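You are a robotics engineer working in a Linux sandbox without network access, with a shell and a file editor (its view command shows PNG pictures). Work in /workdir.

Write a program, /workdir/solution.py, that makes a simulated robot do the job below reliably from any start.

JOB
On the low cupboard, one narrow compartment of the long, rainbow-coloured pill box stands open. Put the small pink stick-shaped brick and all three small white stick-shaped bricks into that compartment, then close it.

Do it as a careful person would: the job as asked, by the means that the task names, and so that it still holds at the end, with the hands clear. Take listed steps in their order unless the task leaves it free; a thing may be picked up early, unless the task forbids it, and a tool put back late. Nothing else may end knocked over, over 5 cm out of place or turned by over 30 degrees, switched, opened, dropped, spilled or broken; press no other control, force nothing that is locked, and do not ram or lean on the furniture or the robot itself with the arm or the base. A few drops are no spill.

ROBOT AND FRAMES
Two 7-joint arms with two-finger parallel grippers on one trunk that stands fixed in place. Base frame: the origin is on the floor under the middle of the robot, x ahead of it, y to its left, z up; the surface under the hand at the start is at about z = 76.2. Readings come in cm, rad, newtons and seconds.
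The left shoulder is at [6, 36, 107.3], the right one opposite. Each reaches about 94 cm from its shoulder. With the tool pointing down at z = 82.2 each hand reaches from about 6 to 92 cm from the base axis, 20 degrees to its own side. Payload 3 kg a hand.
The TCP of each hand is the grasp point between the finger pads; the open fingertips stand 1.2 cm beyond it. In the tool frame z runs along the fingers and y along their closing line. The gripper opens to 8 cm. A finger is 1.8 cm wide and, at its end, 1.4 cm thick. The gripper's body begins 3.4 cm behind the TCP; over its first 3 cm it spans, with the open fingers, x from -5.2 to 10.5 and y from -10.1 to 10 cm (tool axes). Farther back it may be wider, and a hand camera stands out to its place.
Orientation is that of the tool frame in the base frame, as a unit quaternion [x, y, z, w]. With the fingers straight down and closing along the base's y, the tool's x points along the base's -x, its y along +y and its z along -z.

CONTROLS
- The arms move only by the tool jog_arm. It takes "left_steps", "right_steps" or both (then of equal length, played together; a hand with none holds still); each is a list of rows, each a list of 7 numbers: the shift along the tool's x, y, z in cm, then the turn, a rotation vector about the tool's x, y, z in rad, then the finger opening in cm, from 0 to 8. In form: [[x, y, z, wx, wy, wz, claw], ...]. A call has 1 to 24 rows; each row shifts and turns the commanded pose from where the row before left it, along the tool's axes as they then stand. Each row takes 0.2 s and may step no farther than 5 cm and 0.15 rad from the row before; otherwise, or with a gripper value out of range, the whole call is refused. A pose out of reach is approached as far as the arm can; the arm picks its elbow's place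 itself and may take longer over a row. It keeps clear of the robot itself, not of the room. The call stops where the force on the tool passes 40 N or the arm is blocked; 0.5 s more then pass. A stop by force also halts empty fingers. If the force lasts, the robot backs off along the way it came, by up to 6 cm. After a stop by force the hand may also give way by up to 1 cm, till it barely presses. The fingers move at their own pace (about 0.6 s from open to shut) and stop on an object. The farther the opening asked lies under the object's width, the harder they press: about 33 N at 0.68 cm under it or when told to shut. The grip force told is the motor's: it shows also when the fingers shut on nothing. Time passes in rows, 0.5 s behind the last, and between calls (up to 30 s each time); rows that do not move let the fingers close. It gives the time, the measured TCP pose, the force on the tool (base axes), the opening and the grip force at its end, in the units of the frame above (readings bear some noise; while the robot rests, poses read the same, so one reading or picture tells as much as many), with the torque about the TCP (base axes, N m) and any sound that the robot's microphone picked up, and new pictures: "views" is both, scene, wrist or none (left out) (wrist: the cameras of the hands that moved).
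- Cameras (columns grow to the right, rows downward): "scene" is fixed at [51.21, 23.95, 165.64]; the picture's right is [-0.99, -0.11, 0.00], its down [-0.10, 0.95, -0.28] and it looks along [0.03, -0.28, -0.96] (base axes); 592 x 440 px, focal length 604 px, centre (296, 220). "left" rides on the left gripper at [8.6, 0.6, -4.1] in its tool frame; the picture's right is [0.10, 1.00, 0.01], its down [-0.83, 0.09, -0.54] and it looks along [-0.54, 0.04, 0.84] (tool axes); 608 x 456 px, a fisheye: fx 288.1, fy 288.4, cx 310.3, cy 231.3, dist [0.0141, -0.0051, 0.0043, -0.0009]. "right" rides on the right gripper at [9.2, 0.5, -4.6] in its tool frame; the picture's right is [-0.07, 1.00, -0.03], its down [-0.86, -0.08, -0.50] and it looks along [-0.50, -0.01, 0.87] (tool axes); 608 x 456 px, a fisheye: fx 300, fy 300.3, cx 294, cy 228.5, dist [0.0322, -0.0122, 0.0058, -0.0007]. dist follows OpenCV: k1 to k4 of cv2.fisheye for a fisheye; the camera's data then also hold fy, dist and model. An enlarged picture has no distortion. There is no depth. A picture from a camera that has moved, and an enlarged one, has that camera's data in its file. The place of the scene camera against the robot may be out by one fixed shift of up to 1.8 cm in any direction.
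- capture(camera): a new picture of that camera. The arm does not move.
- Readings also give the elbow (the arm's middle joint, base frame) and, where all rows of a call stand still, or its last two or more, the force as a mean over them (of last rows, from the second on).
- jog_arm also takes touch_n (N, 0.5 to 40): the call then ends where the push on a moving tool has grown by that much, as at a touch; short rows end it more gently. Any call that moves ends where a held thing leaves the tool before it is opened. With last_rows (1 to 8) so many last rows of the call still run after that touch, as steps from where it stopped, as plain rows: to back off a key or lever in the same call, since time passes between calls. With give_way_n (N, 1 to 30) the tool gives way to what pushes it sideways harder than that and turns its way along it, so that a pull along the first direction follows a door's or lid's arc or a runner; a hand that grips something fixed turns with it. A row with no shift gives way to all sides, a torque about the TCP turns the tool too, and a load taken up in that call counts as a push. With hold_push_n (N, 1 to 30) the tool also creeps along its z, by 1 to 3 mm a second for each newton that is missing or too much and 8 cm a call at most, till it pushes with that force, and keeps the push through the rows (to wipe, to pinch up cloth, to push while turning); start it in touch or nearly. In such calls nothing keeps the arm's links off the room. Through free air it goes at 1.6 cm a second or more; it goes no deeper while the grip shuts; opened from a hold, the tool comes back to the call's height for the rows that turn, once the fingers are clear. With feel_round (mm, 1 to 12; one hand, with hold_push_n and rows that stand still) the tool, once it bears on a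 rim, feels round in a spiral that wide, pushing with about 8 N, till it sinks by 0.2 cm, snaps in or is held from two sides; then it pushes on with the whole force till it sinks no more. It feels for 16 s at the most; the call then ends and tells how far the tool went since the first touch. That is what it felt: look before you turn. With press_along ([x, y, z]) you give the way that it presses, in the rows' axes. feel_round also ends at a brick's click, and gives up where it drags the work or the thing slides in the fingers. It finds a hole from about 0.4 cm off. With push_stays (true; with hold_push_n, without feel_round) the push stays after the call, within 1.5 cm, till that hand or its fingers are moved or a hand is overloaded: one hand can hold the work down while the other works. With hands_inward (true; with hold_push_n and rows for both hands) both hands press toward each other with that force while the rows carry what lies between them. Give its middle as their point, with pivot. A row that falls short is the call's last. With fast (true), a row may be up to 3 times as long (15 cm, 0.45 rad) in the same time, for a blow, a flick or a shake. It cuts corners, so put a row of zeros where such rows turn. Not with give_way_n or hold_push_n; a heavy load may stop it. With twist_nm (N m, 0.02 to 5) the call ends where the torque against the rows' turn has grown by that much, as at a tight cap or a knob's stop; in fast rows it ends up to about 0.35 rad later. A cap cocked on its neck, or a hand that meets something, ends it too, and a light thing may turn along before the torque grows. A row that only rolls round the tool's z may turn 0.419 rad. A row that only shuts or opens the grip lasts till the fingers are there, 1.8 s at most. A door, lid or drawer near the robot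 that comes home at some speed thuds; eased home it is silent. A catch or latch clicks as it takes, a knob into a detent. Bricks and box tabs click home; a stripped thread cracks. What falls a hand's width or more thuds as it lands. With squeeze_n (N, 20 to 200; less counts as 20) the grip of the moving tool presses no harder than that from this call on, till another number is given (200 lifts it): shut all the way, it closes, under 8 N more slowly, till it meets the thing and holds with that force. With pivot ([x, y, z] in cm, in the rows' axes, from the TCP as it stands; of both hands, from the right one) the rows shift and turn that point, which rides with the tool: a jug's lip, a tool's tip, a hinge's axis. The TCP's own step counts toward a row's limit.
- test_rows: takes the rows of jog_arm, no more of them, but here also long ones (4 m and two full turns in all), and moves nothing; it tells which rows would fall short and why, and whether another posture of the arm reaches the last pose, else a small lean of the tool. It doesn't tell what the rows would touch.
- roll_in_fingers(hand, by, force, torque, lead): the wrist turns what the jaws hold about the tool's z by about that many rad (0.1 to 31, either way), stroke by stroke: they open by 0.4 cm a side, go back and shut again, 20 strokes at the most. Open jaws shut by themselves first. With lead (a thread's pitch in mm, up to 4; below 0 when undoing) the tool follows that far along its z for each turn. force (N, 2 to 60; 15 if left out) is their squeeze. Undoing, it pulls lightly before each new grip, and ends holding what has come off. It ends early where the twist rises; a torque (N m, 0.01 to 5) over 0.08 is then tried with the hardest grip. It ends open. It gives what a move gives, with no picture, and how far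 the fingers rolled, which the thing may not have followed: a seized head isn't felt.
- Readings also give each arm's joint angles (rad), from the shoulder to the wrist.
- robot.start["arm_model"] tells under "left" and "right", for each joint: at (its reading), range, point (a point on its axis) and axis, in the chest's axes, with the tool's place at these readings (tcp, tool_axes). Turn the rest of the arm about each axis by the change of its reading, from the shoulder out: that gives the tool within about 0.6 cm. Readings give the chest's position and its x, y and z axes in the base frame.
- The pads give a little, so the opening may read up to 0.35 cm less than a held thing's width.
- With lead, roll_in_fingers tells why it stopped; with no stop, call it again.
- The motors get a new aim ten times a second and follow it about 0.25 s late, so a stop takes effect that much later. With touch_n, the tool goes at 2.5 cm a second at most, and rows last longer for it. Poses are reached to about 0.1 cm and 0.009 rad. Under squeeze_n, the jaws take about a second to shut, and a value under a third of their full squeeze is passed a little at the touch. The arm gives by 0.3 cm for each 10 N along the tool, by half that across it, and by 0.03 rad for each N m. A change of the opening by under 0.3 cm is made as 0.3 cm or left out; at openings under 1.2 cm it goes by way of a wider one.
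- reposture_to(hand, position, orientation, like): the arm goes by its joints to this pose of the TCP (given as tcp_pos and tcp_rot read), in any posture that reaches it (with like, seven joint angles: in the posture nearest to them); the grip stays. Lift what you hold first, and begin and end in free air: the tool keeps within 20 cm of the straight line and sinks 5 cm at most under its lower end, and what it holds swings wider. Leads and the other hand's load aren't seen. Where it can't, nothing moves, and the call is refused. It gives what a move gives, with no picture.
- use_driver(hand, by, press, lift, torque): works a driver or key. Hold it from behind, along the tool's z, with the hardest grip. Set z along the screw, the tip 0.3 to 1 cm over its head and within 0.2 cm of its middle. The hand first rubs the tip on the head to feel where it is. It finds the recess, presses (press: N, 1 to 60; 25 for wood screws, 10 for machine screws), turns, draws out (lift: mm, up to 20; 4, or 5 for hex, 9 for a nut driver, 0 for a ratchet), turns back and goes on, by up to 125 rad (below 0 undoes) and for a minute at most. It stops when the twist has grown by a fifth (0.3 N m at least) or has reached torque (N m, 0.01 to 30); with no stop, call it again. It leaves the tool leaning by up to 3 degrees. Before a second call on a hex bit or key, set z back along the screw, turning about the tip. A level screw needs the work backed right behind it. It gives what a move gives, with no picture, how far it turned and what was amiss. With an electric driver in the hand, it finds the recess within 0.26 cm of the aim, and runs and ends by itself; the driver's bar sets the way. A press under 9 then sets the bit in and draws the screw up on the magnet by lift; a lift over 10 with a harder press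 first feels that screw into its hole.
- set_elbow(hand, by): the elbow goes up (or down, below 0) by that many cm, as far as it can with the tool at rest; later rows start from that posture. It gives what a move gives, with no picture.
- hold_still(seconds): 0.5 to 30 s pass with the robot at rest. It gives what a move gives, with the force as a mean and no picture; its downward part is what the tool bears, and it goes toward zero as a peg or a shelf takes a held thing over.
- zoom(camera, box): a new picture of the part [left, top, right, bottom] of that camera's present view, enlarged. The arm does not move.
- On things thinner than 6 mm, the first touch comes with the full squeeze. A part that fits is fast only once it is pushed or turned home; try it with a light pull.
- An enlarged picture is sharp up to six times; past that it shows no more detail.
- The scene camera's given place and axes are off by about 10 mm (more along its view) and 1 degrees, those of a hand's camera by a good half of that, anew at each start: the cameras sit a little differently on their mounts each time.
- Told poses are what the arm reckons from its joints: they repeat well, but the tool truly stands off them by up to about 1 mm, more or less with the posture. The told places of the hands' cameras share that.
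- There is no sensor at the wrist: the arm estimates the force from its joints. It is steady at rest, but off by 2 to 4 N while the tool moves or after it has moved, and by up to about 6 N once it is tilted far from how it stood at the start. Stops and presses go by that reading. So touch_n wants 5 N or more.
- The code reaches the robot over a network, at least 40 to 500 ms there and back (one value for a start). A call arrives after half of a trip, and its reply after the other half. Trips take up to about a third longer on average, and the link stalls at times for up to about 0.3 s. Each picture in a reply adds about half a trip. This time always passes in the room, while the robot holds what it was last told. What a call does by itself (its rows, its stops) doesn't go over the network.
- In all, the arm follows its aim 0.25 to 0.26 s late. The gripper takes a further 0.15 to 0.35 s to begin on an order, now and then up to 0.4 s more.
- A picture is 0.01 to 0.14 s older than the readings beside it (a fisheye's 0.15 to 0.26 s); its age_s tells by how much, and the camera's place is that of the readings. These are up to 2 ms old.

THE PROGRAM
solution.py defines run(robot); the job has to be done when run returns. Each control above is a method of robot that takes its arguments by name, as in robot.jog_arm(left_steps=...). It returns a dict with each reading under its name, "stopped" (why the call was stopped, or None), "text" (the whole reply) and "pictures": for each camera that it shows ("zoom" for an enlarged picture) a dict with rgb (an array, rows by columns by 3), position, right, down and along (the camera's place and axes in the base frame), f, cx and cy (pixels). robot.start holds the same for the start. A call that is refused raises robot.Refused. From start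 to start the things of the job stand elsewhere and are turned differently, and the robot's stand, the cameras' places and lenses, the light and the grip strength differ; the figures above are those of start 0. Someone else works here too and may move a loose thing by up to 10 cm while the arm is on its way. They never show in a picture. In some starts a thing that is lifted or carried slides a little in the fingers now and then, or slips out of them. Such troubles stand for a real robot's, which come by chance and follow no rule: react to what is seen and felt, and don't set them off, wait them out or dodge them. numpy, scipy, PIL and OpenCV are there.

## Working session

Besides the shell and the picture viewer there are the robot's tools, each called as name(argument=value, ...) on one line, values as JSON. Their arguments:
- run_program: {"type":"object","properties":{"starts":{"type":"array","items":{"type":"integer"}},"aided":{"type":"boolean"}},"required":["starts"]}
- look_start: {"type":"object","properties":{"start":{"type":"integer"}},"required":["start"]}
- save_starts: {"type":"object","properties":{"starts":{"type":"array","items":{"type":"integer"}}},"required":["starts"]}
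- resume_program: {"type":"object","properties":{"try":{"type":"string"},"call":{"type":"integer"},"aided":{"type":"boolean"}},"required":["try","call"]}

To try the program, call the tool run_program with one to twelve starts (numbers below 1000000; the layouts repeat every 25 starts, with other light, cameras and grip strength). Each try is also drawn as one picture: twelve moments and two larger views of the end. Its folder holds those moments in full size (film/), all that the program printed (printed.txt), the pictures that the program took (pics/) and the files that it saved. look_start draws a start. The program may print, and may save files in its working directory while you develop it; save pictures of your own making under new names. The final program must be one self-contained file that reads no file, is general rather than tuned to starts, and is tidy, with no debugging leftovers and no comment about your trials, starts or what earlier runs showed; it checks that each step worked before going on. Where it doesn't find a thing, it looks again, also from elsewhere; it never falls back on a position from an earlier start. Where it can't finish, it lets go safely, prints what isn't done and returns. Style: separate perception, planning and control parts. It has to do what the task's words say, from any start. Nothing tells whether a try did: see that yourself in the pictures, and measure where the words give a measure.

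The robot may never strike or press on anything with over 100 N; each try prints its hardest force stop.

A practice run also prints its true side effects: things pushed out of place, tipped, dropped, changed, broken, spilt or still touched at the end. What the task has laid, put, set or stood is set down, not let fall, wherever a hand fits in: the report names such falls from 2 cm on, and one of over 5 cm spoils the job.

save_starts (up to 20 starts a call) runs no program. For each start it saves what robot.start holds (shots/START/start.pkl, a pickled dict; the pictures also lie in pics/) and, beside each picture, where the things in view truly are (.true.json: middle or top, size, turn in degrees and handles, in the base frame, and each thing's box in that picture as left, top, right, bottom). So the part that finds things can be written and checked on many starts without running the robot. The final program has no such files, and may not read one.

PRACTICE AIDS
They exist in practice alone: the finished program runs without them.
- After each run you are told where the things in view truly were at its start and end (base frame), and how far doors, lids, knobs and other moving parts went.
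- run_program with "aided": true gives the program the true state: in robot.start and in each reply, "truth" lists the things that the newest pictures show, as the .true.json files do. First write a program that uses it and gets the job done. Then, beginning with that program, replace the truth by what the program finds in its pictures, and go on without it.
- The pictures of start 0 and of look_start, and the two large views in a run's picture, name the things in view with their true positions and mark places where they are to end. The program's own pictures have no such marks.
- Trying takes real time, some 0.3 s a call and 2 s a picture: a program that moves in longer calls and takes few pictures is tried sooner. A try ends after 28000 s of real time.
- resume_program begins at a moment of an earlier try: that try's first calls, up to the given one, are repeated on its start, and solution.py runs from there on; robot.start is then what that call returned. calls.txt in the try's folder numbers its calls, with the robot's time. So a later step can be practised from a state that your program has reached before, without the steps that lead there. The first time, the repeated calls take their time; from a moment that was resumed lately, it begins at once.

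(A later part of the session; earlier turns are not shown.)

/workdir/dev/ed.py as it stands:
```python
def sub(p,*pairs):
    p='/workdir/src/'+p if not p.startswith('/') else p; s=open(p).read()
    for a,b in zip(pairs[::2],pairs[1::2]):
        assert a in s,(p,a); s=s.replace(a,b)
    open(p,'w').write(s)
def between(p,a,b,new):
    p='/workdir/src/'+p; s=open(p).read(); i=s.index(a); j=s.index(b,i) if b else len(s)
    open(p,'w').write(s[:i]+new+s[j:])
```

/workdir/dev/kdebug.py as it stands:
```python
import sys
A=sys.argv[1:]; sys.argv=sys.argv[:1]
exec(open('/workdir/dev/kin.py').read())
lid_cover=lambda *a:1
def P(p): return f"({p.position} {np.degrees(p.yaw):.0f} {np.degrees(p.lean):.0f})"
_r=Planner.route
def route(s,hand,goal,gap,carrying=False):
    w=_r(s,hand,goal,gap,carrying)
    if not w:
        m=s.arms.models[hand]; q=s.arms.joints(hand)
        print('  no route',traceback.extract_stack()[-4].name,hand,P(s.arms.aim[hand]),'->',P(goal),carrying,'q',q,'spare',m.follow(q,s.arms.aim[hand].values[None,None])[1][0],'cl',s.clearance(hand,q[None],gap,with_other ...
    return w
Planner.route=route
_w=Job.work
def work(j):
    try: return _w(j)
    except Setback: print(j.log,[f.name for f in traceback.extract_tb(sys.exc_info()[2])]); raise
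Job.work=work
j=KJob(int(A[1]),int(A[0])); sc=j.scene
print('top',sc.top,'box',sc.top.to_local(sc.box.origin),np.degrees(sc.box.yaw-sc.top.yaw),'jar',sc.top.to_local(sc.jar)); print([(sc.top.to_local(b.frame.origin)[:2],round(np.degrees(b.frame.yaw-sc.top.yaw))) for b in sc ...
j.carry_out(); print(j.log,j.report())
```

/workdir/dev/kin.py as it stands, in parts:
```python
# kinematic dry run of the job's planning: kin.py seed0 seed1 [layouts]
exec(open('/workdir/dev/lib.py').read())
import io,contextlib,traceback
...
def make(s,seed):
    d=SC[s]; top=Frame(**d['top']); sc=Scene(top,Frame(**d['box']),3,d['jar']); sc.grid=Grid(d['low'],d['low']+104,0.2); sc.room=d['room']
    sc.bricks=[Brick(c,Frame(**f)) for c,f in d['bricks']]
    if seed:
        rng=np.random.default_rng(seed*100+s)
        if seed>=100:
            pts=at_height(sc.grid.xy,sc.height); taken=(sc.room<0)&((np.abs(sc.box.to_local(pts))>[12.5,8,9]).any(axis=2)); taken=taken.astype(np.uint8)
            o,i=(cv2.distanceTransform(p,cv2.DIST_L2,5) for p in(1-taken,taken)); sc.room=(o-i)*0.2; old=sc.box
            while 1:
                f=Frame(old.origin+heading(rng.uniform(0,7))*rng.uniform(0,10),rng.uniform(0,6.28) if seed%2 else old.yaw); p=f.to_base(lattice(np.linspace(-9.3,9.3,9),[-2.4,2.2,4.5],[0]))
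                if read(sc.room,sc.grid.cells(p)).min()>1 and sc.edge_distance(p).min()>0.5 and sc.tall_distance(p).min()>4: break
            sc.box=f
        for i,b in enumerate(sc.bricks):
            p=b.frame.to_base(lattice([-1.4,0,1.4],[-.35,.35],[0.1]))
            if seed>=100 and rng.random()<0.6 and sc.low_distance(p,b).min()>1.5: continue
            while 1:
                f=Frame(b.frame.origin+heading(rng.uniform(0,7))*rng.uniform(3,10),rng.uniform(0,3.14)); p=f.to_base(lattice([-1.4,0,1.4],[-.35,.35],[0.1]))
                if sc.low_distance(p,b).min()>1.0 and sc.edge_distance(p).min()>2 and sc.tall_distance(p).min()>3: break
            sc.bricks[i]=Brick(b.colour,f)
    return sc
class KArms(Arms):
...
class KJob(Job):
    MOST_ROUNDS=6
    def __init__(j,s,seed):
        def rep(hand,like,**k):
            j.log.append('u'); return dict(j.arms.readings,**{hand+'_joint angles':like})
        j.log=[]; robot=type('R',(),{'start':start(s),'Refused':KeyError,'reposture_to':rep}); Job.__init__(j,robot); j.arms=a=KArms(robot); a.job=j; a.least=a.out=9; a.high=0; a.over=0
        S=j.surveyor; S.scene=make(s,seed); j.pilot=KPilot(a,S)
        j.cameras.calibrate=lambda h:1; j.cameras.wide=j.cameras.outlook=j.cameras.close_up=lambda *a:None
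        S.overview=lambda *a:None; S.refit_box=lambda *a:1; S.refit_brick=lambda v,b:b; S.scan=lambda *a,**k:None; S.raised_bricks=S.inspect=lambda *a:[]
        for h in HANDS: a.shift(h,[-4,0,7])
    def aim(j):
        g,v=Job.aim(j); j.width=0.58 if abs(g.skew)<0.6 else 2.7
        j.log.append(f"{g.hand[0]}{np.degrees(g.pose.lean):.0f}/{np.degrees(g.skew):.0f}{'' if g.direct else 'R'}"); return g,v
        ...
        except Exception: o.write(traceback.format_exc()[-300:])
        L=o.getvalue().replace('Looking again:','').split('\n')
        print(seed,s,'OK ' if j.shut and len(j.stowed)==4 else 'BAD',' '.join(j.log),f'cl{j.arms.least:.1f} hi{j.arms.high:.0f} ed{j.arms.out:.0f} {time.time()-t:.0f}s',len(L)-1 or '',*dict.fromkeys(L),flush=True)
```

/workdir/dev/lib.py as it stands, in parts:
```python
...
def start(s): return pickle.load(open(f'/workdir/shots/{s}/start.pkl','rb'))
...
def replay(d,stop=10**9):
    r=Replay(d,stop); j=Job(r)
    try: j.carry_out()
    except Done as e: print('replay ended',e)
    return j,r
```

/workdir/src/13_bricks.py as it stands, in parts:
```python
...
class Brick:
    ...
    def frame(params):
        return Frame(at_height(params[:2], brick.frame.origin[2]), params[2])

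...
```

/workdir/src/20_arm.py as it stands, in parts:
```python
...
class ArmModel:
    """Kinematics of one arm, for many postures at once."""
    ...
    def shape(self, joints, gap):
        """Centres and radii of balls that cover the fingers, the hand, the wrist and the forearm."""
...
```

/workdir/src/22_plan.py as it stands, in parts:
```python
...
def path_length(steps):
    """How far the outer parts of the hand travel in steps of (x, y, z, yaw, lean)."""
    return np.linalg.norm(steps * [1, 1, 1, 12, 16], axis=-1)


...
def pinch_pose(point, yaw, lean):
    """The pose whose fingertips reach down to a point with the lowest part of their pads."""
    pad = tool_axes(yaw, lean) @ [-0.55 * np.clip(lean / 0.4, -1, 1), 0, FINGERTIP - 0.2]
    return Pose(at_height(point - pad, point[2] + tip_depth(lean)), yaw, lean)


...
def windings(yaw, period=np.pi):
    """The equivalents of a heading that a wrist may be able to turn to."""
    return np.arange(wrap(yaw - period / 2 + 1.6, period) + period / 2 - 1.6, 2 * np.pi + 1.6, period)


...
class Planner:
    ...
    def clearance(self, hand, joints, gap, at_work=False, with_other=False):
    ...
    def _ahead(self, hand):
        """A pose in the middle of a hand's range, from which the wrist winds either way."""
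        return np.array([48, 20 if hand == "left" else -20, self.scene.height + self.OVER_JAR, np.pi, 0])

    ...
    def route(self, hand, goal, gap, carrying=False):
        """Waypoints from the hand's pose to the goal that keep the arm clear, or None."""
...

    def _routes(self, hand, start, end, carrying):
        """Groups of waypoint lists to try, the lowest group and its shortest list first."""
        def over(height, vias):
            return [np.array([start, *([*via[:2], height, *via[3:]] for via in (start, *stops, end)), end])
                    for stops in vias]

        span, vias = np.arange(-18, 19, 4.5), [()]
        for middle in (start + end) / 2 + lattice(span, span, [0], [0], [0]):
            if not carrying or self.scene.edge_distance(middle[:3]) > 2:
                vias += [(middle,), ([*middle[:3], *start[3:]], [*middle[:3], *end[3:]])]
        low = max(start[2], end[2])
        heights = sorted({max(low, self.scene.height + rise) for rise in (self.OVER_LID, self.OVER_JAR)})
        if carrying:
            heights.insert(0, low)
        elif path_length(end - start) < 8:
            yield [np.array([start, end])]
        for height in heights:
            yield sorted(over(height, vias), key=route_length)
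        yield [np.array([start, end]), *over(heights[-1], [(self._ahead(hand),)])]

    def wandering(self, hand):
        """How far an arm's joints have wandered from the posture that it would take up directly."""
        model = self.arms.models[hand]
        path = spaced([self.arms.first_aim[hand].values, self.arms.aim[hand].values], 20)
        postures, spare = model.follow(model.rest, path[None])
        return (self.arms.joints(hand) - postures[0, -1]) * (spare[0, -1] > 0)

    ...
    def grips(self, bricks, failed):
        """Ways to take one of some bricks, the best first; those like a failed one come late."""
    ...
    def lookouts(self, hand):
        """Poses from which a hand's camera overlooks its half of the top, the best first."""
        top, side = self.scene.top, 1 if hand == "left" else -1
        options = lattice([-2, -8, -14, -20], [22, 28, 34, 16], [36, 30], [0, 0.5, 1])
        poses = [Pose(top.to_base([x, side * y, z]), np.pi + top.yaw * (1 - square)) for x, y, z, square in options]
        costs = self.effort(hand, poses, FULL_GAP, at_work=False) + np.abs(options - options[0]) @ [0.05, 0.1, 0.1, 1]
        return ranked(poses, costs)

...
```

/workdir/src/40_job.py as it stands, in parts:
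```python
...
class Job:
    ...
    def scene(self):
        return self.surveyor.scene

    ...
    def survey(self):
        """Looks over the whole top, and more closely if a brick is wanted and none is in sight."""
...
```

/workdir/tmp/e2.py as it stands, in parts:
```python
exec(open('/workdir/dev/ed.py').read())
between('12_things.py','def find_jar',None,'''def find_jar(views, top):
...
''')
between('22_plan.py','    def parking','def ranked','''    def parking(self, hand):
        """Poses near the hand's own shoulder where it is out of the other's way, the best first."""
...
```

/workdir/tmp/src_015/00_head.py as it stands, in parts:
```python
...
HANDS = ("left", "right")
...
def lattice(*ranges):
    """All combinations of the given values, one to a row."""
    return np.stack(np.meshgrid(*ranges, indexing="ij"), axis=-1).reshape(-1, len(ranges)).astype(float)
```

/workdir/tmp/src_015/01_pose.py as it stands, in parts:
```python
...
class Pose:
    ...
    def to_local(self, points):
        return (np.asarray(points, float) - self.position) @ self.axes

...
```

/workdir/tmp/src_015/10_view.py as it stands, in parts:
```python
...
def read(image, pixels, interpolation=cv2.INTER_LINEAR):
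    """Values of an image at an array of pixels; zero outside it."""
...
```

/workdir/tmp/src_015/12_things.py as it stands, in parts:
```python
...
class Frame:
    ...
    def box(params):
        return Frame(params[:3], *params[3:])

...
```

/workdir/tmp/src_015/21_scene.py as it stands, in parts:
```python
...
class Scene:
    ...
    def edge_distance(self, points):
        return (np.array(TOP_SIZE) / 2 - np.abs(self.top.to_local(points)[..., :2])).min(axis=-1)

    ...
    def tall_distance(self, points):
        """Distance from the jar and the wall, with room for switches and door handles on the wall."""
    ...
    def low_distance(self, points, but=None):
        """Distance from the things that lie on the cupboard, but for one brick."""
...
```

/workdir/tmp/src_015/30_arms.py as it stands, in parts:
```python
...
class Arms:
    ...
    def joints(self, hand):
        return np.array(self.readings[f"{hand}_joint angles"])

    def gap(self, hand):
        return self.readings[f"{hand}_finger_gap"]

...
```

run_program(starts=[567,619,642,667], aided=true)

```text
start 567: the program ran to its end; ended at 297 s after 152 calls; force stops 0; side effects: none; picture: runs/020_start567/film.png
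truly, at the start (base frame, cm): four-stud brick middle [38.6, -28.0, 75.5], turned 60.0 degrees; parts box top [47.0, -36.1, 75.3], turned 68.0 degrees; four-stud brick middle [36.8, -46.3, 75.5], turned 170.0 degrees; four-stud brick middle [43.4, -51.5, 75.5], turned -20.0 degrees; four-stud brick middle [37.5, -35.3, 75.5], turned 88.0 degrees; flip middle [43.8, -34.8, 79.3], turned to 125.0 degrees (shut 0.0, open 125.0); lid middle [42.8, -72.3, 91.9], turned -86.0 degrees; flip middle [44.1, -43.4, 77.6], turned to -0.0 degrees (shut 0.0, open 125.0); flip middle [45.1, -41.0, 77.6], turned to -0.0 degrees (shut 0.0, open 125.0); glass storage jar middle [42.8, -72.3, 83.4], turned -86.0 degrees; kitchen scale middle [42.3, -4.3, 76.1], turned -97.0 degrees; flip middle [46.1, -38.6, 77.6], turned to -0.0 degrees (shut 0.0, open 125.0); wide brick middle [58.7, -7.1, 75.9], turned 80.0 degrees; square brick middle [58.6, -10.9, 75.9], turned 78.0 degrees; four-stud brick middle [57.7, -55.0, 75.9], turned 84.0 degrees; wide brick middle [61.3, -7.3, 75.9], turned 92.0 degrees
truly, at the end (base frame, cm): parts box top [47.1, -36.1, 75.3], turned 68.0 degrees; four-stud brick middle [47.1, -36.5, 76.4], turned 157.0 degrees; four-stud brick middle [46.8, -37.0, 75.9], turned -23.0 degrees; four-stud brick middle [47.4, -35.4, 76.3], turned 158.0 degrees; flip middle [47.2, -36.2, 77.6], turned to -0.0 degrees (shut 0.0, open 125.0); lid middle [42.8, -72.3, 91.9], turned -86.0 degrees; glass storage jar middle [42.8, -72.3, 83.4], turned -86.0 degrees; flip middle [44.2, -43.4, 77.6], turned to -0.0 degrees (shut 0.0, open 125.0); square brick middle [57.2, -60.8, 75.9], turned 82.0 degrees; flip middle [45.2, -41.0, 77.6], turned to -0.0 degrees (shut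 0.0, open 125.0); four-stud brick middle [57.7, -55.0, 75.9], turned 84.0 degrees; three-stud brick middle [60.0, -61.2, 75.9], turned 78.0 degrees; flip middle [46.2, -38.6, 77.6], turned to -0.0 degrees (shut 0.0, open 125.0); sorting tray middle [60.0, -58.1, 76.3], turned 88.0 degrees; six-stud brick middle [60.0, -55.1, 75.9], turned 92.0 degrees
truly, parts that move: flip turns from 0 (shut) to 125 (open) degrees: 125 at the start, 125 to 125 on the way, 125 at the end; flip turns from 0 (shut) to 125 (open) degrees: -0 at the start, -0 to -0 on the way, -0 at the end; flip turns from 0 (shut) to 125 (open) degrees: -0 at the start, -0 to -0 on the way, -0 at the end; flip turns from 0 (shut) to 125 (open) degrees: -0 at the start, -0 to -0 on the way, -0 at the end; flip turns from 0 (shut) to 125 (open) degrees: -0 at the start, -0 to -0 on the way, -0 at the end; kitchen scale tare button slides from 0 (shut) to 2 (open) mm: -0 at the start, -0 to -0 on the way, -0 at the end; flip turns from 0 (shut) to 125 (open) degrees: -0 at the start, -0 to -0 on the way, -0 at the end; flip turns from 0 (shut) to 125 (open) degrees: -0 at the start, -0 to -0 on the way, -0 at the end
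Looking again: a white brick is not where it was seen
The four bricks are in the compartment and its lid is shut.

start 619: the program ran to its end; ended at 261 s after 137 calls; force stops 0; side effects: none; picture: runs/020_start619/film.png
truly, at the start (base frame, cm): four-stud brick middle [61.5, -1.1, 75.4], turned -9.0 degrees; parts box top [63.7, -18.9, 75.3], turned -43.0 degrees; four-stud brick middle [51.6, -0.3, 75.4], turned 109.0 degrees; four-stud brick middle [71.3, -6.8, 75.4], turned -139.0 degrees; four-stud brick middle [57.0, -4.4, 75.4], turned 128.0 degrees; flip middle [66.0, -16.4, 79.2], turned to 125.0 degrees (shut 0.0, open 125.0); wide brick middle [59.9, 24.9, 75.8], turned 142.0 degrees; closed brick ring middle [66.6, 16.7, 75.4], turned -33.0 degrees; square brick middle [57.4, 27.9, 75.8], turned 118.0 degrees; three-stud brick middle [61.9, 26.5, 75.8], turned 114.0 degrees; kitchen scale middle [39.7, 18.4, 76.0], turned -71.0 degrees; square brick middle [59.4, 29.1, 75.8], turned 116.0 degrees; sorting tray middle [59.5, 29.3, 76.2], turned 128.0 degrees; wide brick middle [63.7, 27.9, 75.8], turned 135.0 degrees; wide brick middle [55.0, 30.8, 75.8], turned 121.0 degrees; square brick middle [61.4, 30.9, 75.8], turned 115.0 degrees
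truly, at the end (base frame, cm): four-stud brick middle [63.1, -18.6, 75.8], turned 49.0 degrees; parts box top [63.7, -18.9, 75.3], turned -43.0 degrees; four-stud brick middle [63.0, -18.6, 76.4], turned 48.0 degrees; four-stud brick middle [63.9, -19.0, 75.8], turned -130.0 degrees; four-stud brick middle [64.2, -19.8, 75.8], turned 47.0 degrees; flip middle [63.7, -18.9, 77.5], turned to -0.0 degrees (shut 0.0, open 125.0)
truly, parts that move: flip turns from 0 (shut) to 125 (open) degrees: 125 at the start, -0 to 125 on the way, -0 at the end; flip turns from 0 (shut) to 125 (open) degrees: 125 at the start, -0 to 125 on the way, -0 at the end; flip turns from 0 (shut) to 125 (open) degrees: -0 at the start, -0 to -0 on the way, -0 at the end; flip turns from 0 (shut) to 125 (open) degrees: -0 at the start, -0 to -0 on the way, -0 at the end; flip turns from 0 (shut) to 125 (open) degrees: -0 at the start, -0 to -0 on the way, -0 at the end; flip turns from 0 (shut) to 125 (open) degrees: -0 at the start, -0 to -0 on the way, -0 at the end; flip turns from 0 (shut) to 125 (open) degrees: -0 at the start, -0 to -0 on the way, -0 at the end; flip turns from 0 (shut) to 125 (open) degrees: -0 at the start, -0 to -0 on the way, -0 at the end
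Looking again: a white brick is not where it was seen
The four bricks are in the compartment and its lid is shut.

start 642: the program ran to its end; ended at 244 s after 123 calls; force stops 0; side effects: none; picture: runs/020_start642/film.png
truly, at the start (base frame, cm): four-stud brick middle [38.6, -28.0, 75.5], turned 60.0 degrees; parts box top [47.0, -36.1, 75.3], turned 68.0 degrees; four-stud brick middle [36.8, -46.3, 75.5], turned 170.0 degrees; four-stud brick middle [43.4, -51.5, 75.5], turned -20.0 degrees; four-stud brick middle [37.5, -35.3, 75.5], turned 88.0 degrees; flip middle [43.8, -34.8, 79.3], turned to 125.0 degrees (shut 0.0, open 125.0); lid middle [42.8, -72.3, 91.9], turned -86.0 degrees; kitchen scale middle [42.3, -4.3, 76.1], turned -97.0 degrees; wide brick middle [58.7, -7.1, 75.9], turned 80.0 degrees; square brick middle [58.6, -10.9, 75.9], turned 78.0 degrees; kitchen scale tare button middle [33.0, -8.6, 77.1], slid to -0.0 (shut 0.0, open 0.2); wide brick middle [61.3, -7.3, 75.9], turned 92.0 degrees; wide brick middle [58.6, -14.8, 75.9], turned 102.0 degrees; square brick middle [61.0, -11.2, 75.9], turned 76.0 degrees; sorting tray middle [61.2, -11.1, 76.3], turned 88.0 degrees; three-stud brick middle [61.1, -14.8, 75.9], turned 74.0 degrees
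truly, at the end (base frame, cm): four-stud brick middle [47.1, -36.3, 76.2], turned -22.0 degrees; parts box top [47.1, -36.2, 75.3], turned 68.0 degrees; four-stud brick middle [46.9, -37.0, 75.9], turned -22.0 degrees; four-stud brick middle [47.4, -35.3, 76.5], turned 158.0 degrees; flip middle [47.2, -36.2, 77.6], turned to -0.0 degrees (shut 0.0, open 125.0); lid middle [42.8, -72.3, 91.9], turned -86.0 degrees; glass storage jar middle [42.8, -72.3, 83.4], turned -86.0 degrees; flip middle [44.2, -43.4, 77.6], turned to -0.0 degrees (shut 0.0, open 125.0); flip middle [45.2, -41.0, 77.6], turned to -0.0 degrees (shut 0.0, open 125.0); square brick middle [57.2, -60.8, 75.9], turned 82.0 degrees; four-stud brick middle [57.7, -55.0, 75.9], turned 84.0 degrees; flip middle [46.2, -38.6, 77.6], turned to -0.0 degrees (shut 0.0, open 125.0); three-stud brick middle [60.0, -61.2, 75.9], turned 78.0 degrees; sorting tray middle [60.0, -58.1, 76.3], turned 88.0 degrees; six-stud brick middle [60.0, -55.1, 75.9], turned 92.0 degrees
truly, parts that move: flip turns from 0 (shut) to 125 (open) degrees: 125 at the start, 125 to 125 on the way, 125 at the end; kitchen scale tare button slides from 0 (shut) to 2 (open) mm: -0 at the start, -0 to -0 on the way, -0 at the end; flip turns from 0 (shut) to 125 (open) degrees: 125 at the start, 125 to 125 on the way, 125 at the end; flip turns from 0 (shut) to 125 (open) degrees: -0 at the start, -0 to -0 on the way, -0 at the end; flip turns from 0 (shut) to 125 (open) degrees: -0 at the start, -0 to -0 on the way, -0 at the end; flip turns from 0 (shut) to 125 (open) degrees: -0 at the start, -0 to -0 on the way, -0 at the end; flip turns from 0 (shut) to 125 (open) degrees: -0 at the start, -0 to -0 on the way, -0 at the end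; flip turns from 0 (shut) to 125 (open) degrees: -0 at the start, -0 to -0 on the way, -0 at the end
The four bricks are in the compartment and its lid is shut.

start 667: the program ran to its end; ended at 105 s after 45 calls; force stops 0; side effects: none; picture: runs/020_start667/film.png
truly, at the start (base frame, cm): four-stud brick middle [38.6, -28.0, 75.5], turned 60.0 degrees; parts box top [47.0, -36.1, 75.3], turned 68.0 degrees; four-stud brick middle [36.8, -46.3, 75.5], turned 170.0 degrees; four-stud brick middle [43.4, -51.5, 75.5], turned -20.0 degrees; four-stud brick middle [37.5, -35.3, 75.5], turned 88.0 degrees; flip middle [43.8, -34.8, 79.3], turned to 125.0 degrees (shut 0.0, open 125.0); flip middle [44.1, -43.4, 77.6], turned to -0.0 degrees (shut 0.0, open 125.0); flip middle [45.1, -41.0, 77.6], turned to -0.0 degrees (shut 0.0, open 125.0); lid middle [42.8, -72.3, 91.9], turned -86.0 degrees; flip middle [46.1, -38.6, 77.6], turned to -0.0 degrees (shut 0.0, open 125.0); kitchen scale middle [42.3, -4.3, 76.1], turned -97.0 degrees; kitchen scale tare button middle [33.0, -8.6, 77.1], slid to -0.0 (shut 0.0, open 0.2); flip middle [48.0, -33.8, 77.6], turned to -0.0 degrees (shut 0.0, open 125.0); pill box middle [47.0, -36.1, 76.3], turned 68.0 degrees; flip middle [49.0, -31.4, 77.6], turned to -0.0 degrees (shut 0.0, open 125.0); flip middle [50.0, -29.0, 77.6], turned to -0.0 degrees (shut 0.0, open 125.0)
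truly, at the end (base frame, cm): four-stud brick middle [38.6, -28.0, 75.5], turned 60.0 degrees; parts box top [47.0, -36.1, 75.3], turned 68.0 degrees; four-stud brick middle [31.2, -51.9, 75.5], turned -180.0 degrees; four-stud brick middle [47.0, -36.6, 75.9], turned -41.0 degrees; four-stud brick middle [37.5, -35.3, 75.5], turned 88.0 degrees; flip middle [43.8, -34.8, 79.3], turned to 125.0 degrees (shut 0.0, open 125.0); flip middle [44.1, -43.4, 77.6], turned to -0.0 degrees (shut 0.0, open 125.0); flip middle [45.1, -41.0, 77.6], turned to -0.0 degrees (shut 0.0, open 125.0); flip middle [46.1, -38.6, 77.6], turned to -0.0 degrees (shut 0.0, open 125.0); pill box middle [47.0, -36.1, 76.3], turned 68.0 degrees; flip middle [48.1, -33.8, 77.6], turned to -0.0 degrees (shut 0.0, open 125.0); flip middle [49.0, -31.4, 77.6], turned to -0.0 degrees (shut 0.0, open 125.0); flip middle [50.0, -29.0, 77.6], turned to -0.0 degrees (shut 0.0, open 125.0); brick roof slab middle [57.7, -40.2, 75.5], turned -86.0 degrees; four-stud brick middle [57.7, -55.0, 75.9], turned 84.0 degrees; six-stud brick middle [60.0, -55.1, 75.9], turned 92.0 degrees
truly, parts that move: flip turns from 0 (shut) to 125 (open) degrees: 125 at the start, 125 to 125 on the way, 125 at the end; flip turns from 0 (shut) to 125 (open) degrees: -0 at the start, -0 to -0 on the way, -0 at the end; flip turns from 0 (shut) to 125 (open) degrees: -0 at the start, -0 to -0 on the way, -0 at the end; flip turns from 0 (shut) to 125 (open) degrees: -0 at the start, -0 to -0 on the way, -0 at the end; kitchen scale tare button slides from 0 (shut) to 2 (open) mm: -0 at the start, -0 to -0 on the way, -0 at the end; flip turns from 0 (shut) to 125 (open) degrees: -0 at the start, -0 to -0 on the way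, -0 at the end; flip turns from 0 (shut) to 125 (open) degrees: -0 at the start, -0 to -0 on the way, -0 at the end; flip turns from 0 (shut) to 125 (open) degrees: -0 at the start, -0 to -0 on the way, -0 at the end
Looking again: a white brick is not where it was seen
Looking again: there is no clear path for the right hand
Looking again: there is no clear path for the right hand
Looking again: there is no clear path for the right hand
Looking again: there is no clear path for the right hand
Looking again: there is no clear path for the right hand
Looking again: there is no clear path for the right hand
Looking again: there is no clear path for the right hand
Looking again: there is no clear path for the right hand
Looking again: there is no clear path for the right hand
Looking again: there is no clear path for the right hand
Looking again: there is no clear path for the right hand
Looking again: there is no clear path for the right hand
Looking again: there is no clear path for the right hand
Looking again: there is no clear path for the right hand
Looking again: there is no clear path for the right hand
Looking again: there is no clear path for the right hand
Looking again: there is no clear path for the right hand
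Not done: a pink brick is not in the compartment; a white brick is not in the compartment; a white brick is not in the compartment; the lid is not shut.
```

```bash
cd /workdir && pkill -f dev/kin.py; grep -E "^\[4[0-9]\]" runs/020_start667/log.txt | grep -vE "> (work|back_off|survey)|! (work|survey)" | cut -c1-250 | head -30; cat > dev/t18.py <<'EOF'
exec(open('/workdir/dev/lib.py').read())
import io
with contextlib.redirect_stdout(io.StringIO()): j,r=replay('/workdir/runs/020_start667',44)
h='right'; p=j.planner; print(j.arms.joints(h),j.arms.aim[h],p.wandering(h))
_f=ArmModel.follow
def follow(s,*a):
    q,sp=_f(s,*a); print(q[0],sp[0]); return q,sp
ArmModel.follow=follow; print(len(p.lookouts(h)))
EOF
python dev/t18.py;  OMP_NUM_THREADS=1 python dev/kdebug.py 0 10 | cut -c1-260 | head -8
```

```text
[40]       jog r 2 [48.69, -37.43, 80.15] F [-0.5, 0.8, -0.7] gap 1.29 t 63.4  
[40]    unwind right [ 0.25  0.28 -0.26  2.54  0.26  0.46 -2.99] (0.0s)
[40]   > stow []
[40]    > take []
[40]     > aim []
[40]      > hover [[white([ 36.83 -46.29  75.17] 170 q1.00 err[0.03 0.01] -0), pink([ 38.76 -28.06  75.17] 60 q1.00 err[ 0.16 -0.06] -0), white([ 37.66 -35.3   75.17] 88 q1.00 err[ 0.16 -0.  ] -0)]]
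[40]       grips [G(right P([ 36.83 -46.29  76.4 ] 170 0) gap1.6 skew=0 direct=True), G(right P([ 38.76 -28.06  76.67] 240 28) gap1.6 skew=0 direct=True)]212 (0.9s)
[40]       route [P([ 36.83 -46.29  80.1 ] 170 0)] (0.6s)
[41]         jog r 1 [48.68, -37.42, 80.16] F [-0.5, 0.8, -0.6] gap 1.57 t 66.3  
[42]         jog r 24 [39.24, -44.49, 80.08] F [0.1, 1.1, 0.3] gap 1.57 t 71.7  
[43]         jog r 6 [36.91, -46.28, 80.07] F [0.8, 0.4, -0.2] gap 1.57 t 73.6  
[44]      refit_brick None (0.0s)
[44]      ! aim a white brick is not where it was seen
[44]     ! take a white brick is not where it was seen
[44]    ! stow a white brick is not where it was seen
[44]    route None (0.3s)
[44]    route None (0.3s)
[44]    route None (0.3s)
[44]    route None (0.3s)
[44]    route None (0.3s)
[44]    route None (0.3s)
[44]    route None (0.3s)
[44]    route None (0.3s)
[44]    route None (0.3s)
[44]    route None (0.3s)
[44]    route None (0.3s)
[44]    route None (0.3s)
[44]    route None (0.3s)
[44]    route None (0.3s)
[44]    route None (0.3s)
[ 0.67  0.17 -0.79  2.88  0.76  0.18 -0.68] Pose(position=array([ 36.83, -46.29,  80.1 ]), yaw=2.961824250590712, lean=0.0) [ 0.  0. -0. -0.  0.  0. -0.]
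[[ 1.14 -0.05 -1.39  2.92 -0.25  0.23  0.15]
 [ 0.94 -0.22 -1.11  2.88 -0.51  0.41  0.43]
 [ 0.98 -0.29 -1.    2.81 -0.49  0.54  0.51]
 [ 1.06 -0.3  -0.94  2.73 -0.42  0.64  0.55]
 [ 1.14 -0.29 -0.89  2.63 -0.34  0.72  0.56]
 [ 1.23 -0.24 -0.87  2.51 -0.25  0.8   0.55]
 [ 1.1  -0.41 -0.88  2.55 -0.4   0.91  0.54]
 [ 0.98 -0.55 -0.88  2.56 -0.5   1.02  0.47]
 [ 0.88 -0.66 -0.9   2.53 -0.56  1.12  0.38]
 [ 0.8  -0.72 -0.93  2.47 -0.6   1.22  0.26]
 [ 0.75 -0.75 -0.98  2.38 -0.63  1.3   0.14]
 [ 0.73 -0.76 -1.04  2.27 -0.65  1.37  0.02]
 [ 0.73 -0.76 -1.04  2.27 -0.65  1.37  0.02]
 [ 0.73 -0.76 -1.04  2.27 -0.65  1.37  0.02]] [-9.   -9.    0.08  0.16  0.27  0.39  0.34  0.34  0.36  0.42  0.51  0.63  0.63  0.63]
96
top Frame(origin=array([56.74,  7.97, 76.75]), yaw=np.float64(0.03490658503988659), scale=1.0) box [-0.25 -0.25  0.  ] 56.17391865928994 jar [ -4.78 -33.85   0.  ]
[(array([ 9.53, 16.41]), 146), (array([-9.92,  1.69]), 90), (array([ 10.05, -34.49]), 138), (array([-18.33, -27.46]), 102)]
  no route aim right ([ 30.24 -49.99 121.75] 150 0) -> ([ 67.93 -26.1   81.86] 140 14) False q [-0.68 -0.89  0.1   2.44  0.07  1.59 -0.09] spare [0.46] cl [32.28]
  no route aim right ([ 30.24 -49.99 121.75] 150 0) -> ([ 67.93 -26.1   81.86] 320 -14) False q [-0.68 -0.89  0.1   2.44  0.07  1.59 -0.09] spare [0.46] cl [32.28]
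  no route aim right ([ 30.24 -49.99 121.75] 150 0) -> ([ 67.95 -26.08  81.86] 300 -14) False q [-0.68 -0.89  0.1   2.44  0.07  1.59 -0.09] spare [0.46] cl [32.28]
  no route aim right ([ 30.24 -49.99 121.75] 150 0) -> ([ 67.95 -26.08  81.86] 120 14) False q [-0.68 -0.89  0.1   2.44  0.07  1.59 -0.09] spare [0.46] cl [32.28]
  no route aim right ([ 30.24 -49.99 121.75] 150 0) -> ([ 67.91 -26.12  81.86] 160 14) False q [-0.68 -0.89  0.1   2.44  0.07  1.59 -0.09] spare [0.46] cl [32.28]
['l0/0', 'l0/0', 'l7/30', 'u', 'u', 'u'] ['work', 'work', 'stow', 'take', 'aim', 'aim', 'hover']
```

```bash
cd /workdir && cat > dev/t19.py <<'EOF'
import sys
A=sys.argv[1:]; sys.argv=sys.argv[:1]
exec(open('/workdir/dev/kin.py').read())
for a in A:
    seed,s=map(int,a.split(','))
    j=KJob(s,seed); j.survey(); sc=j.scene; p=j.planner
    for b in list(sc.bricks):
        G=p.grips([b],[])
        if len(G)>25: continue
        print(a,'brick',sc.top.to_local(b.frame.origin)[:2],round(np.degrees(b.frame.yaw-sc.top.yaw)),'base',b.frame.origin[:2],'jar',sc.top.to_local(sc.jar)[:2],'box',sc.box.to_local(b.frame.origin)[:2],'grips',len(G))
        poses=[pinch_pose(b.frame.origin,y,l) for l in np.radians(np.arange(-35,64,7)) for y in windings(0.0,np.pi/18)]
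        for h in HANDS:
            goals=np.array([q.values for q in poses]); st=j.arms.aim[h].values
            q,sp=j.arms.models[h].follow(j.arms.joints(h),np.concatenate([st+(goals-st)[:,None]*np.linspace(0,1,20)[1:,None],goals[:,None]],1)); ok=sp[:,-1]>0
            if ok.any():
                cl=p.clearance(h,q[ok,-1],2.0,True); k=cl.argmax(); c,r=j.arms.models[h].shape(q[ok,-1][k:k+1],2.0); d=sc.tall_distance(c[0])-r
                print('   ',h,ok.sum(),'best cl %.1f'%cl.max(),np.degrees(goals[ok][k,3:]),'balls',np.argsort(d)[:4]-len(r),np.sort(d)[:4])
            else: print('   ',h,'out of reach %.2f'%sp[:,-1].max())
EOF
python dev/t19.py 0,10 1,10 3,10 107,10 108,10 109,13 111,1 1,1
```

```text
0,10 brick [ 10.05 -34.49] 138 base [ 67.98 -26.15] jar [ -4.78 -33.85] box [-22.71 -27.62] grips 15
    left 36 best cl -1.0 [280.  49.] balls [-31 -44 -24  -7] [-1.04 -0.88 -0.52 -0.2 ]
    right 407 best cl 1.6 [140.  14.] balls [ -8 -15  -7 -24] [1.55 1.8  1.81 2.02]
1,10 brick [15.99 17.69] 126 base [72.1 26.2] jar [ -4.78 -33.85] box [23.94 -3.5 ] grips 14
    left 403 best cl 1.9 [180. -21.] balls [-21 -23 -20 -22] [1.92 1.99 2.89 2.95]
    right out of reach -9.00
1,10 brick [ 16.87 -31.48] 86 base [ 74.7 -22.9] jar [ -4.78 -33.85] box [-16.41 -31.61] grips 0
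    left out of reach -0.09
    right 369 best cl -0.5 [160.  -7.] balls [ -7 -21 -24 -20] [-0.53 -0.45 -0.38 -0.15]
3,10 brick [ 14.87 -34.11] 86 base [ 72.79 -25.61] jar [ -4.78 -33.85] box [-19.71 -31.42] grips 0
    left out of reach -9.00
    right 382 best cl 0.0 [160.   0.] balls [ -7  -8 -24 -21] [0.03 0.75 0.78 0.96]
107,10 brick [15.73 15.13] 172 base [71.93 23.64] jar [ -4.78 -33.85] box [  4.6  -18.02] grips 17
    left 403 best cl 2.2 [180. -21.] balls [-21 -23 -20 -22] [2.19 2.25 3.15 3.22]
    right 3 best cl -1.7 [380.  42.] balls [-18 -19 -61 -31] [1.24 1.67 4.23 4.46]
107,10 brick [ 16.26 -29.14] 19 base [ 74.01 -20.58] jar [ -4.78 -33.85] box [-36.96  -2.76] grips 0
    left 31 best cl -0.3 [160. -35.] balls [ -7 -44 -21 -45] [1.3  2.68 3.14 3.25]
    right 372 best cl 0.1 [160.  -7.] balls [ -7 -21  -8 -24] [0.11 0.15 0.22 0.23]
108,10 brick [ 15.04 -33.63] 123 base [ 72.94 -25.12] jar [ -4.78 -33.85] box [-16.17 -28.78] grips 0
    left out of reach -9.00
    right 382 best cl 0.2 [160.   0.] balls [ -7 -24 -21 -20] [0.24 0.61 0.79 0.79]
109,13 brick [ 17.58 -10.09] 77 base [ 70.18 -46.77] jar [ -3.2  -34.55] box [-17.47  -1.96] grips 0
    left out of reach -9.00
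    right 410 best cl 0.2 [170. -21.] balls [-21 -23 -20 -22] [0.22 0.57 1.17 1.52]
111,1 brick [  6.77 -20.64] 109 base [90.09  3.34] jar [-15.58 -34.17] box [24.04 15.5 ] grips 0
    left out of reach -9.00
    right out of reach -9.00
1,1 brick [  6.31 -22.38] 123 base [91.19  1.91] jar [-15.58 -34.17] box [-19.87  -8.52] grips 0
    left out of reach -9.00
    right out of reach -9.00
```

```bash
cd /workdir && python - <<'EOF'
exec(open('dev/ed.py').read())
between('22_plan.py','    def _routes(self','    def wandering','''    def _routes(self, hand, start, end, carrying):
        """Groups of waypoint lists to try: the low ones first, those that leave or arrive aslant last."""
        def over(height, stops, first=start, last=end):
            aloft = [[*via[:2], height, *via[3:]] for via in (first, *stops, last)]
            return np.array([start, first, *aloft, last, end])

        span, vias = np.arange(-18, 19, 4.5), [()]
        for middle in (start + end) / 2 + lattice(span, span, [0], [0], [0]):
            if not carrying or self.scene.edge_distance(middle[:3]) > 2:
                vias += [(middle,), ([*middle[:3], *start[3:]], [*middle[:3], *end[3:]])]
        low, ahead = max(start[2], end[2]), [self._ahead(hand)]
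        heights = sorted({max(low, self.scene.height + rise) for rise in (self.OVER_LID, self.OVER_JAR)})
        if carrying:
            heights.insert(0, low)
        elif path_length(end - start) < 8:
            yield [np.array([start, end])]
        for height in heights:
            yield sorted((over(height, stops) for stops in vias), key=route_length)
        yield [np.array([start, end]), over(heights[-1], ahead)]
        asides = sorted(lattice([-9, 0, 9], [-9, 0, 9], [1, 9], [-0.7, 0, 0.7], [0]), key=path_length)
        yield [over(heights[-1], ahead, first=start + aside) for aside in asides]
        yield [over(heights[-1], ahead, last=end + aside) for aside in asides]

''')
sub('/workdir/dev/kin.py','S.refit_brick=lambda v,b:b;','''rng=np.random.default_rng(seed); S.refit_brick=lambda v,b:None if seed>=200 and rng.random()<0.3 else b;''',
'MOST_ROUNDS=6','MOST_ROUNDS=12',
'''        L=o.getvalue().replace('Looking again:','').split('\\n')''','''        L=[l for l in o.getvalue().replace('Looking again:','').split('\\n') if 'where it was' not in l]''',
'        if seed>=100:\n','        if 100<=seed<200 or seed>=300:\n')
EOF
cat > dev/t18.py <<'EOF'
exec(open('/workdir/dev/lib.py').read())
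import io
with contextlib.redirect_stdout(io.StringIO()): j,r=replay('/workdir/runs/020_start667',44)
h='right'; p=j.planner; print(j.arms.joints(h),j.arms.aim[h]); t=time.time()
for w in p.route(h,p.lookouts(h)[0],1.6): print(w.values)
print(time.time()-t)
EOF
python dev/t18.py; time OMP_NUM_THREADS=1 python dev/kdebug.py 0 10 | cut -c1-260 | head -8
```

```text
[ 0.67  0.17 -0.79  2.88  0.76  0.18 -0.68] Pose(position=array([ 36.83, -46.29,  80.1 ]), yaw=2.961824250590712, lean=0.0)
[ 36.83 -55.29  81.1    2.26   0.  ]
[ 36.83 -55.29 111.17   2.26   0.  ]
[ 48.   -20.   111.17   3.14   0.  ]
[ 44.5  -59.37 111.17   3.11   0.  ]
[ 44.5  -59.37 111.17   3.11   0.  ]
[ 44.5  -59.37 111.17   3.11   0.  ]
0.5329005718231201
top Frame(origin=array([56.74,  7.97, 76.75]), yaw=np.float64(0.03490658503988659), scale=1.0) box [-0.25 -0.25  0.  ] 56.17391865928994 jar [ -4.78 -33.85   0.  ]
[(array([ 9.53, 16.41]), 146), (array([-9.92,  1.69]), 90), (array([ 10.05, -34.49]), 138), (array([-18.33, -27.46]), 102)]
  no route aim right ([ 30.24 -49.99 121.75] 150 0) -> ([ 67.93 -26.1   81.86] 140 14) False q [-0.68 -0.89  0.1   2.44  0.07  1.59 -0.09] spare [0.46] cl [32.28]
['l0/0', 'l0/0', 'l7/30', 'u', 'u', 'u', 'r-14/0', 'u'] The four bricks are in the compartment and its lid is shut.
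real	0m9.852s
user	0m9.806s
sys	0m0.048s
```

```bash
cd /workdir && export OMP_NUM_THREADS=1 OPENBLAS_NUM_THREADS=1 && (python dev/kin.py 200 209 > tmp/k0.txt 2>&1 & python dev/kin.py 300 309 > tmp/k1.txt 2>&1 & wait); grep -c . tmp/k0.txt tmp/k1.txt; grep -hE "BAD|s [0-9]|cl-|cl0.[0-1]|hi[5-9]|hi[12][0-9]" tmp/k0.txt tmp/k1.txt | cut -c1-220
```

```text
Still running in the background as job /tmp/bash_jobs.1000/123b951d4f25 (pid 7735).
```

```bash
cat /tmp/bash_jobs.1000/123b951d4f25/stdout
```

```text
tmp/k0.txt:180
tmp/k1.txt:180
200 10 OK  l0/0 l0/0 r21/-30 r14/-80R r0/0 u u cl0.5 hi9 ed3 18s  
203 4 OK  l0/0 l0/0 r-7/-20 u u l-7/0 u cl0.1 hi4 ed7 7s  
203 17 BAD r-7/0 r0/0 u u r-7/-20 u l7/90R u u r0/0 u cl1.5 hi4 ed9 18s 3  the right hand stopped short: out of reach 
204 1 BAD l0/0 r0/0 r-14/30 u cl1.0 hi4 ed6 15s 12  no hand can get at a brick 
204 13 OK  r0/0 r0/0 r0/0 u r35/50R r0/0 cl1.2 hi4 ed3 25s 1  the right hand stopped short: out of reach 
205 17 BAD r0/0 u u r-21/0 u r-7/-10 r14/20 u cl0.9 hi4 ed9 16s 1  the right hand stopped short: out of reach 
205 18 OK  r0/0 r-7/0 r0/-20 u r21/-20 cl0.7 hi21 ed-7 15s  
206 10 OK  l0/0 u u u r-14/0 r35/20 u l-14/90R u l0/0 u u cl-0.3 hi4 ed3 23s  
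207 1 BAD r0/0 r0/0 r0/-20 u cl1.5 hi4 ed5 19s 11  no hand can get at a brick 
207 10 BAD l0/0 l0/20 u l7/30 cl1.2 hi4 ed3 15s 11  no hand can get at a brick 
208 10 BAD l0/0 l0/0 u r21/-30 cl1.5 hi4 ed3 16s 11  no hand can get at a brick 
300 6 BAD  cl1.9 hi0 ed9 40s 12  no hand can get at a brick 
300 13 OK  r0/-10 r0/0 r0/0 u r35/90R r0/0 cl1.2 hi4 ed7 10s 4  the right hand stopped short: out of reach 
301 1 BAD r0/0 r0/0 r0/-20 cl1.4 hi4 ed4 14s 11  no hand can get at a brick 
301 11 BAD l0/0 u r0/0 r0/20 cl1.5 hi4 ed3 14s 11  no hand can get at a brick 
301 17 OK  l-14/0 r7/0 l-14/-20 u r7/0 cl0.0 hi4 ed6 7s  
302 13 OK  r0/0 r7/0 r7/0 r-21/0 u cl0.0 hi4 ed4 7s  
303 13 OK  r-21/0 u r0/-20 u r0/20 u r-21/20 u u cl0.8 hi21 ed4 15s  
304 10 BAD l0/0 l0/0 l0/0 u u cl1.5 hi4 ed3 54s 12  no hand can get at a brick 
304 13 OK  r7/0 r7/0 r7/0 r7/0 u cl-0.7 hi4 ed7 7s  
305 9 OK  l0/0 u l0/10 l0/0 u r-21/0 cl1.2 hi21 ed3 13s  
305 10 OK  l0/0 l0/0 l0/0 l49/30R u u r0/-20 u u cl0.3 hi21 ed3 16s  
307 1 BAD r-7/0 r-7/0 r-7/0 cl1.5 hi4 ed8 14s 12  no hand can get at a brick 
307 6 OK  r0/0 u r0/30 l0/0 l28/20 u u u cl0.5 hi21 ed-9 13s  
307 10 BAD r0/0 u r0/0 r0/0 cl1.5 hi4 ed3 19s 12  no hand can get at a brick 
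```

```bash
cd /workdir && python - <<'EOF'
exec(open('dev/ed.py').read())
sub('/workdir/dev/kdebug.py','j=KJob(int(A[1])','''_p=KArms._play
def play(s,hand,poses,**o):
    q0=s.joints(hand); a=s.aim[hand]; l=s.least; s.least=9; r=_p(s,hand,poses,**o)
    if not r or s.least<0.15:
        q,sp=s.models[hand].follow(q0,np.array([[p.values for p in poses]])); c,rad=s.models[hand].shape(q[0],s.gap(hand)); sc=s.job.scene
        D={k:f(c)-rad for k,f in dict(tall=sc.tall_distance,lid=sc.lid_distance,low=lambda c:np.where(np.arange(len(rad))<8,9,sc.low_distance(c))).items()}
        print('  PLAY',r,[f.name for f in traceback.extract_stack()[-5:-1]],P(a),'->',P(poses[-1]),len(poses),q0,q[0,-1],'spare',sp[0][:8],{k:(round(float(v.min()),1),int(v.min(0).argmin())) for k,v in D.items()})
    s.least=min(l,s.least); return r
KArms._play=play
j=KJob(int(A[1])''')
EOF
for a in "203 17" "204 13" "205 17" "300 13" "304 13" "206 10" "301 17" "302 13" "2 10"; do echo == $a; OMP_NUM_THREADS=1 python dev/kdebug.py $a | grep PLAY | head -2 | cut -c1-420; done
```

```text
== 203 17
  PLAY False ['work', 'stow', 'take', 'settle'] ([ 36.9  -46.21  77.48] 370 -7) -> ([ 36.9  -46.21  76.58] 370 -7) 1 [ 0.02  0.22 -0.28  2.85  0.04  0.2  -3.62] [-0.01  0.25 -0.25  2.84  0.07  0.17 -3.64] spare [-0.13] {'tall': (10.4, 40), 'lid': (4.1, 34), 'low': (1.7, 45)}
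  PLAY False ['work', 'stow', 'take', 'move'] ([ 36.9  -46.21  76.58] 370 -7) -> ([ 36.9  -46.21  76.73] 370 -7) 1 [-0.01  0.25 -0.25  2.84  0.07  0.17 -3.64] [-0.    0.25 -0.25  2.84  0.07  0.17 -3.63] spare [-0.12] {'tall': (10.4, 40), 'lid': (4.2, 34), 'low': (1.9, 45)}
== 204 13
  PLAY False ['aim', 'hover', 'try_to_go', 'move'] ([ 50.81 -59.02 112.77] 181 0) -> ([ 34.29 -23.72  81.8 ] 438 -7) 77 [-0.68 -0.17  0.2   2.11  0.04  1.2  -0.52] [ 1.9  -0.2  -1.64  2.9  -0.83  0.42 -3.44] spare [0.7  0.63 0.56 0.5  0.44 0.38 0.33 0.28] {'tall': (17.6, 42), 'lid': (23.8, 20), 'low': (5.6, 45)}
== 205 17
  PLAY False ['work', 'stow', 'take', 'settle'] ([ 36.9  -46.2   77.48] 360 -7) -> ([ 36.9  -46.2   76.58] 360 -7) 1 [ 0.13  0.22 -0.36  2.84  0.24  0.22 -3.6 ] [ 0.1   0.26 -0.31  2.83  0.29  0.19 -3.63] spare [-0.13] {'tall': (10.5, 40), 'lid': (3.2, 34), 'low': (1.8, 45)}
  PLAY False ['work', 'stow', 'take', 'move'] ([ 36.9  -46.2   76.58] 360 -7) -> ([ 36.9  -46.2   76.73] 360 -7) 1 [ 0.1   0.26 -0.31  2.83  0.29  0.19 -3.63] [ 0.1   0.26 -0.32  2.83  0.28  0.19 -3.63] spare [-0.12] {'tall': (10.5, 40), 'lid': (3.2, 21), 'low': (2.0, 45)}
== 300 13
  PLAY False ['aim', 'hover', 'try_to_go', 'move'] ([ 50.81 -59.02 112.77] 181 0) -> ([ 38.1  -23.61  81.7 ] 168 0) 26 [-0.5  -0.17  0.03  2.11  0.    1.2  -0.5 ] [-0.49  0.08  0.78  2.88 -0.29  0.21  0.78] spare [0.72 0.66 0.61 0.57 0.52 0.48 0.45 0.42] {'tall': (16.7, 44), 'lid': (23.6, 8), 'low': (7.6, 14)}
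  PLAY False ['survey', 'go', 'try_to_go', 'move'] ([ 38.1  -23.61  81.7 ] 168 0) -> ([ 50.81 -59.02 112.77] 181 0) 26 [-0.49  0.08  0.78  2.88 -0.29  0.21  0.78] [-0.67 -0.17  0.19  2.11  0.03  1.2  -0.52] spare [-9.    0.02  0.03  0.04  0.06  0.09  0.12  0.16] {'tall': (15.9, 42), 'lid': (24.5, 8), 'low': (7.9, 6)}
== 304 13
  PLAY True ['work', 'shut_lid', 'press_lid', 'settle'] ([ 39.08 -44.84  81.72] 178 28) -> ([ 39.08 -44.84  80.82] 178 28) 1 [-0.1   0.19 -0.12  2.57 -0.08  0.86 -0.12] [-0.1   0.22 -0.12  2.57 -0.08  0.84 -0.12] spare [0.33] {'tall': (12.0, 34), 'lid': (-1.1, 43), 'low': (3.1, 43)}
== 206 10
  PLAY True ['take', 'rise', 'shift', 'move'] ([52.15  9.68 78.41] 354 35) -> ([52.15  9.68 81.96] 354 35) 3 [ 0.65  0.71  0.18  1.89 -1.4   0.58 -1.04] [ 0.63  0.63  0.21  1.93 -1.34  0.6  -1.11] spare [0.17 0.19 0.21] {'tall': (19.7, 57), 'lid': (-0.7, 3), 'low': (2.8, 20)}
  PLAY True ['put_in', 'go', 'try_to_go', 'move'] ([52.15  9.68 81.96] 354 35) -> ([58.02  6.11 81.96] 148 35) 52 [ 0.63  0.63  0.21  1.93 -1.34  0.6  -1.11] [0.45 0.87 0.13 1.43 0.48 1.19 0.85] spare [0.25 0.28 0.31 0.35 0.38 0.42 0.46 0.49] {'tall': (3.7, 53), 'lid': (-0.5, 2), 'low': (3.0, 43)}
== 301 17
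  PLAY True ['work', 'shut_lid', 'press_lid', 'settle'] ([ 42.17 -36.22  80.16] 177 21) -> ([ 42.17 -36.22  79.26] 177 21) 1 [-0.39  0.24  0.35  2.58 -0.11  0.7   0.13] [-0.38  0.27  0.34  2.58 -0.13  0.68  0.14] spare [0.32] {'tall': (13.5, 53), 'lid': (-0.4, 41), 'low': (3.5, 41)}
== 302 13
  PLAY True ['work', 'shut_lid', 'press_lid', 'settle'] ([ 41.83 -45.37  81.69] 178 21) -> ([ 41.83 -45.37  80.79] 178 21) 1 [-0.08  0.2  -0.14  2.57 -0.06  0.74 -0.14] [-0.09  0.22 -0.14  2.56 -0.06  0.72 -0.14] spare [0.33] {'tall': (10.9, 34), 'lid': (-0.4, 43), 'low': (3.5, 43)}
== 2 10
  PLAY True ['take', 'settle', 'settle', 'move'] ([ 71.01 -24.12  81.68] 172 0) -> ([ 71.01 -24.12  78.88] 172 0) 4 [-0.54  0.93  0.84  1.71 -0.86  0.91  0.81] [-0.51  0.98  0.8   1.69 -0.89  0.88  0.82] spare [0.64 0.63 0.62 0.61] {'tall': (-0.3, 57), 'lid': (27.8, 33), 'low': (3.0, 20)}
  PLAY True ['work', 'stow', 'take', 'settle'] ([ 71.01 -24.12  78.88] 172 0) -> ([ 71.01 -24.12  77.98] 172 0) 1 [-0.51  0.98  0.8   1.69 -0.89  0.88  0.82] [-0.5   1.    0.79  1.68 -0.9   0.87  0.83] spare [0.59] {'tall': (-1.2, 57), 'lid': (27.7, 33), 'low': (2.1, 20)}
```

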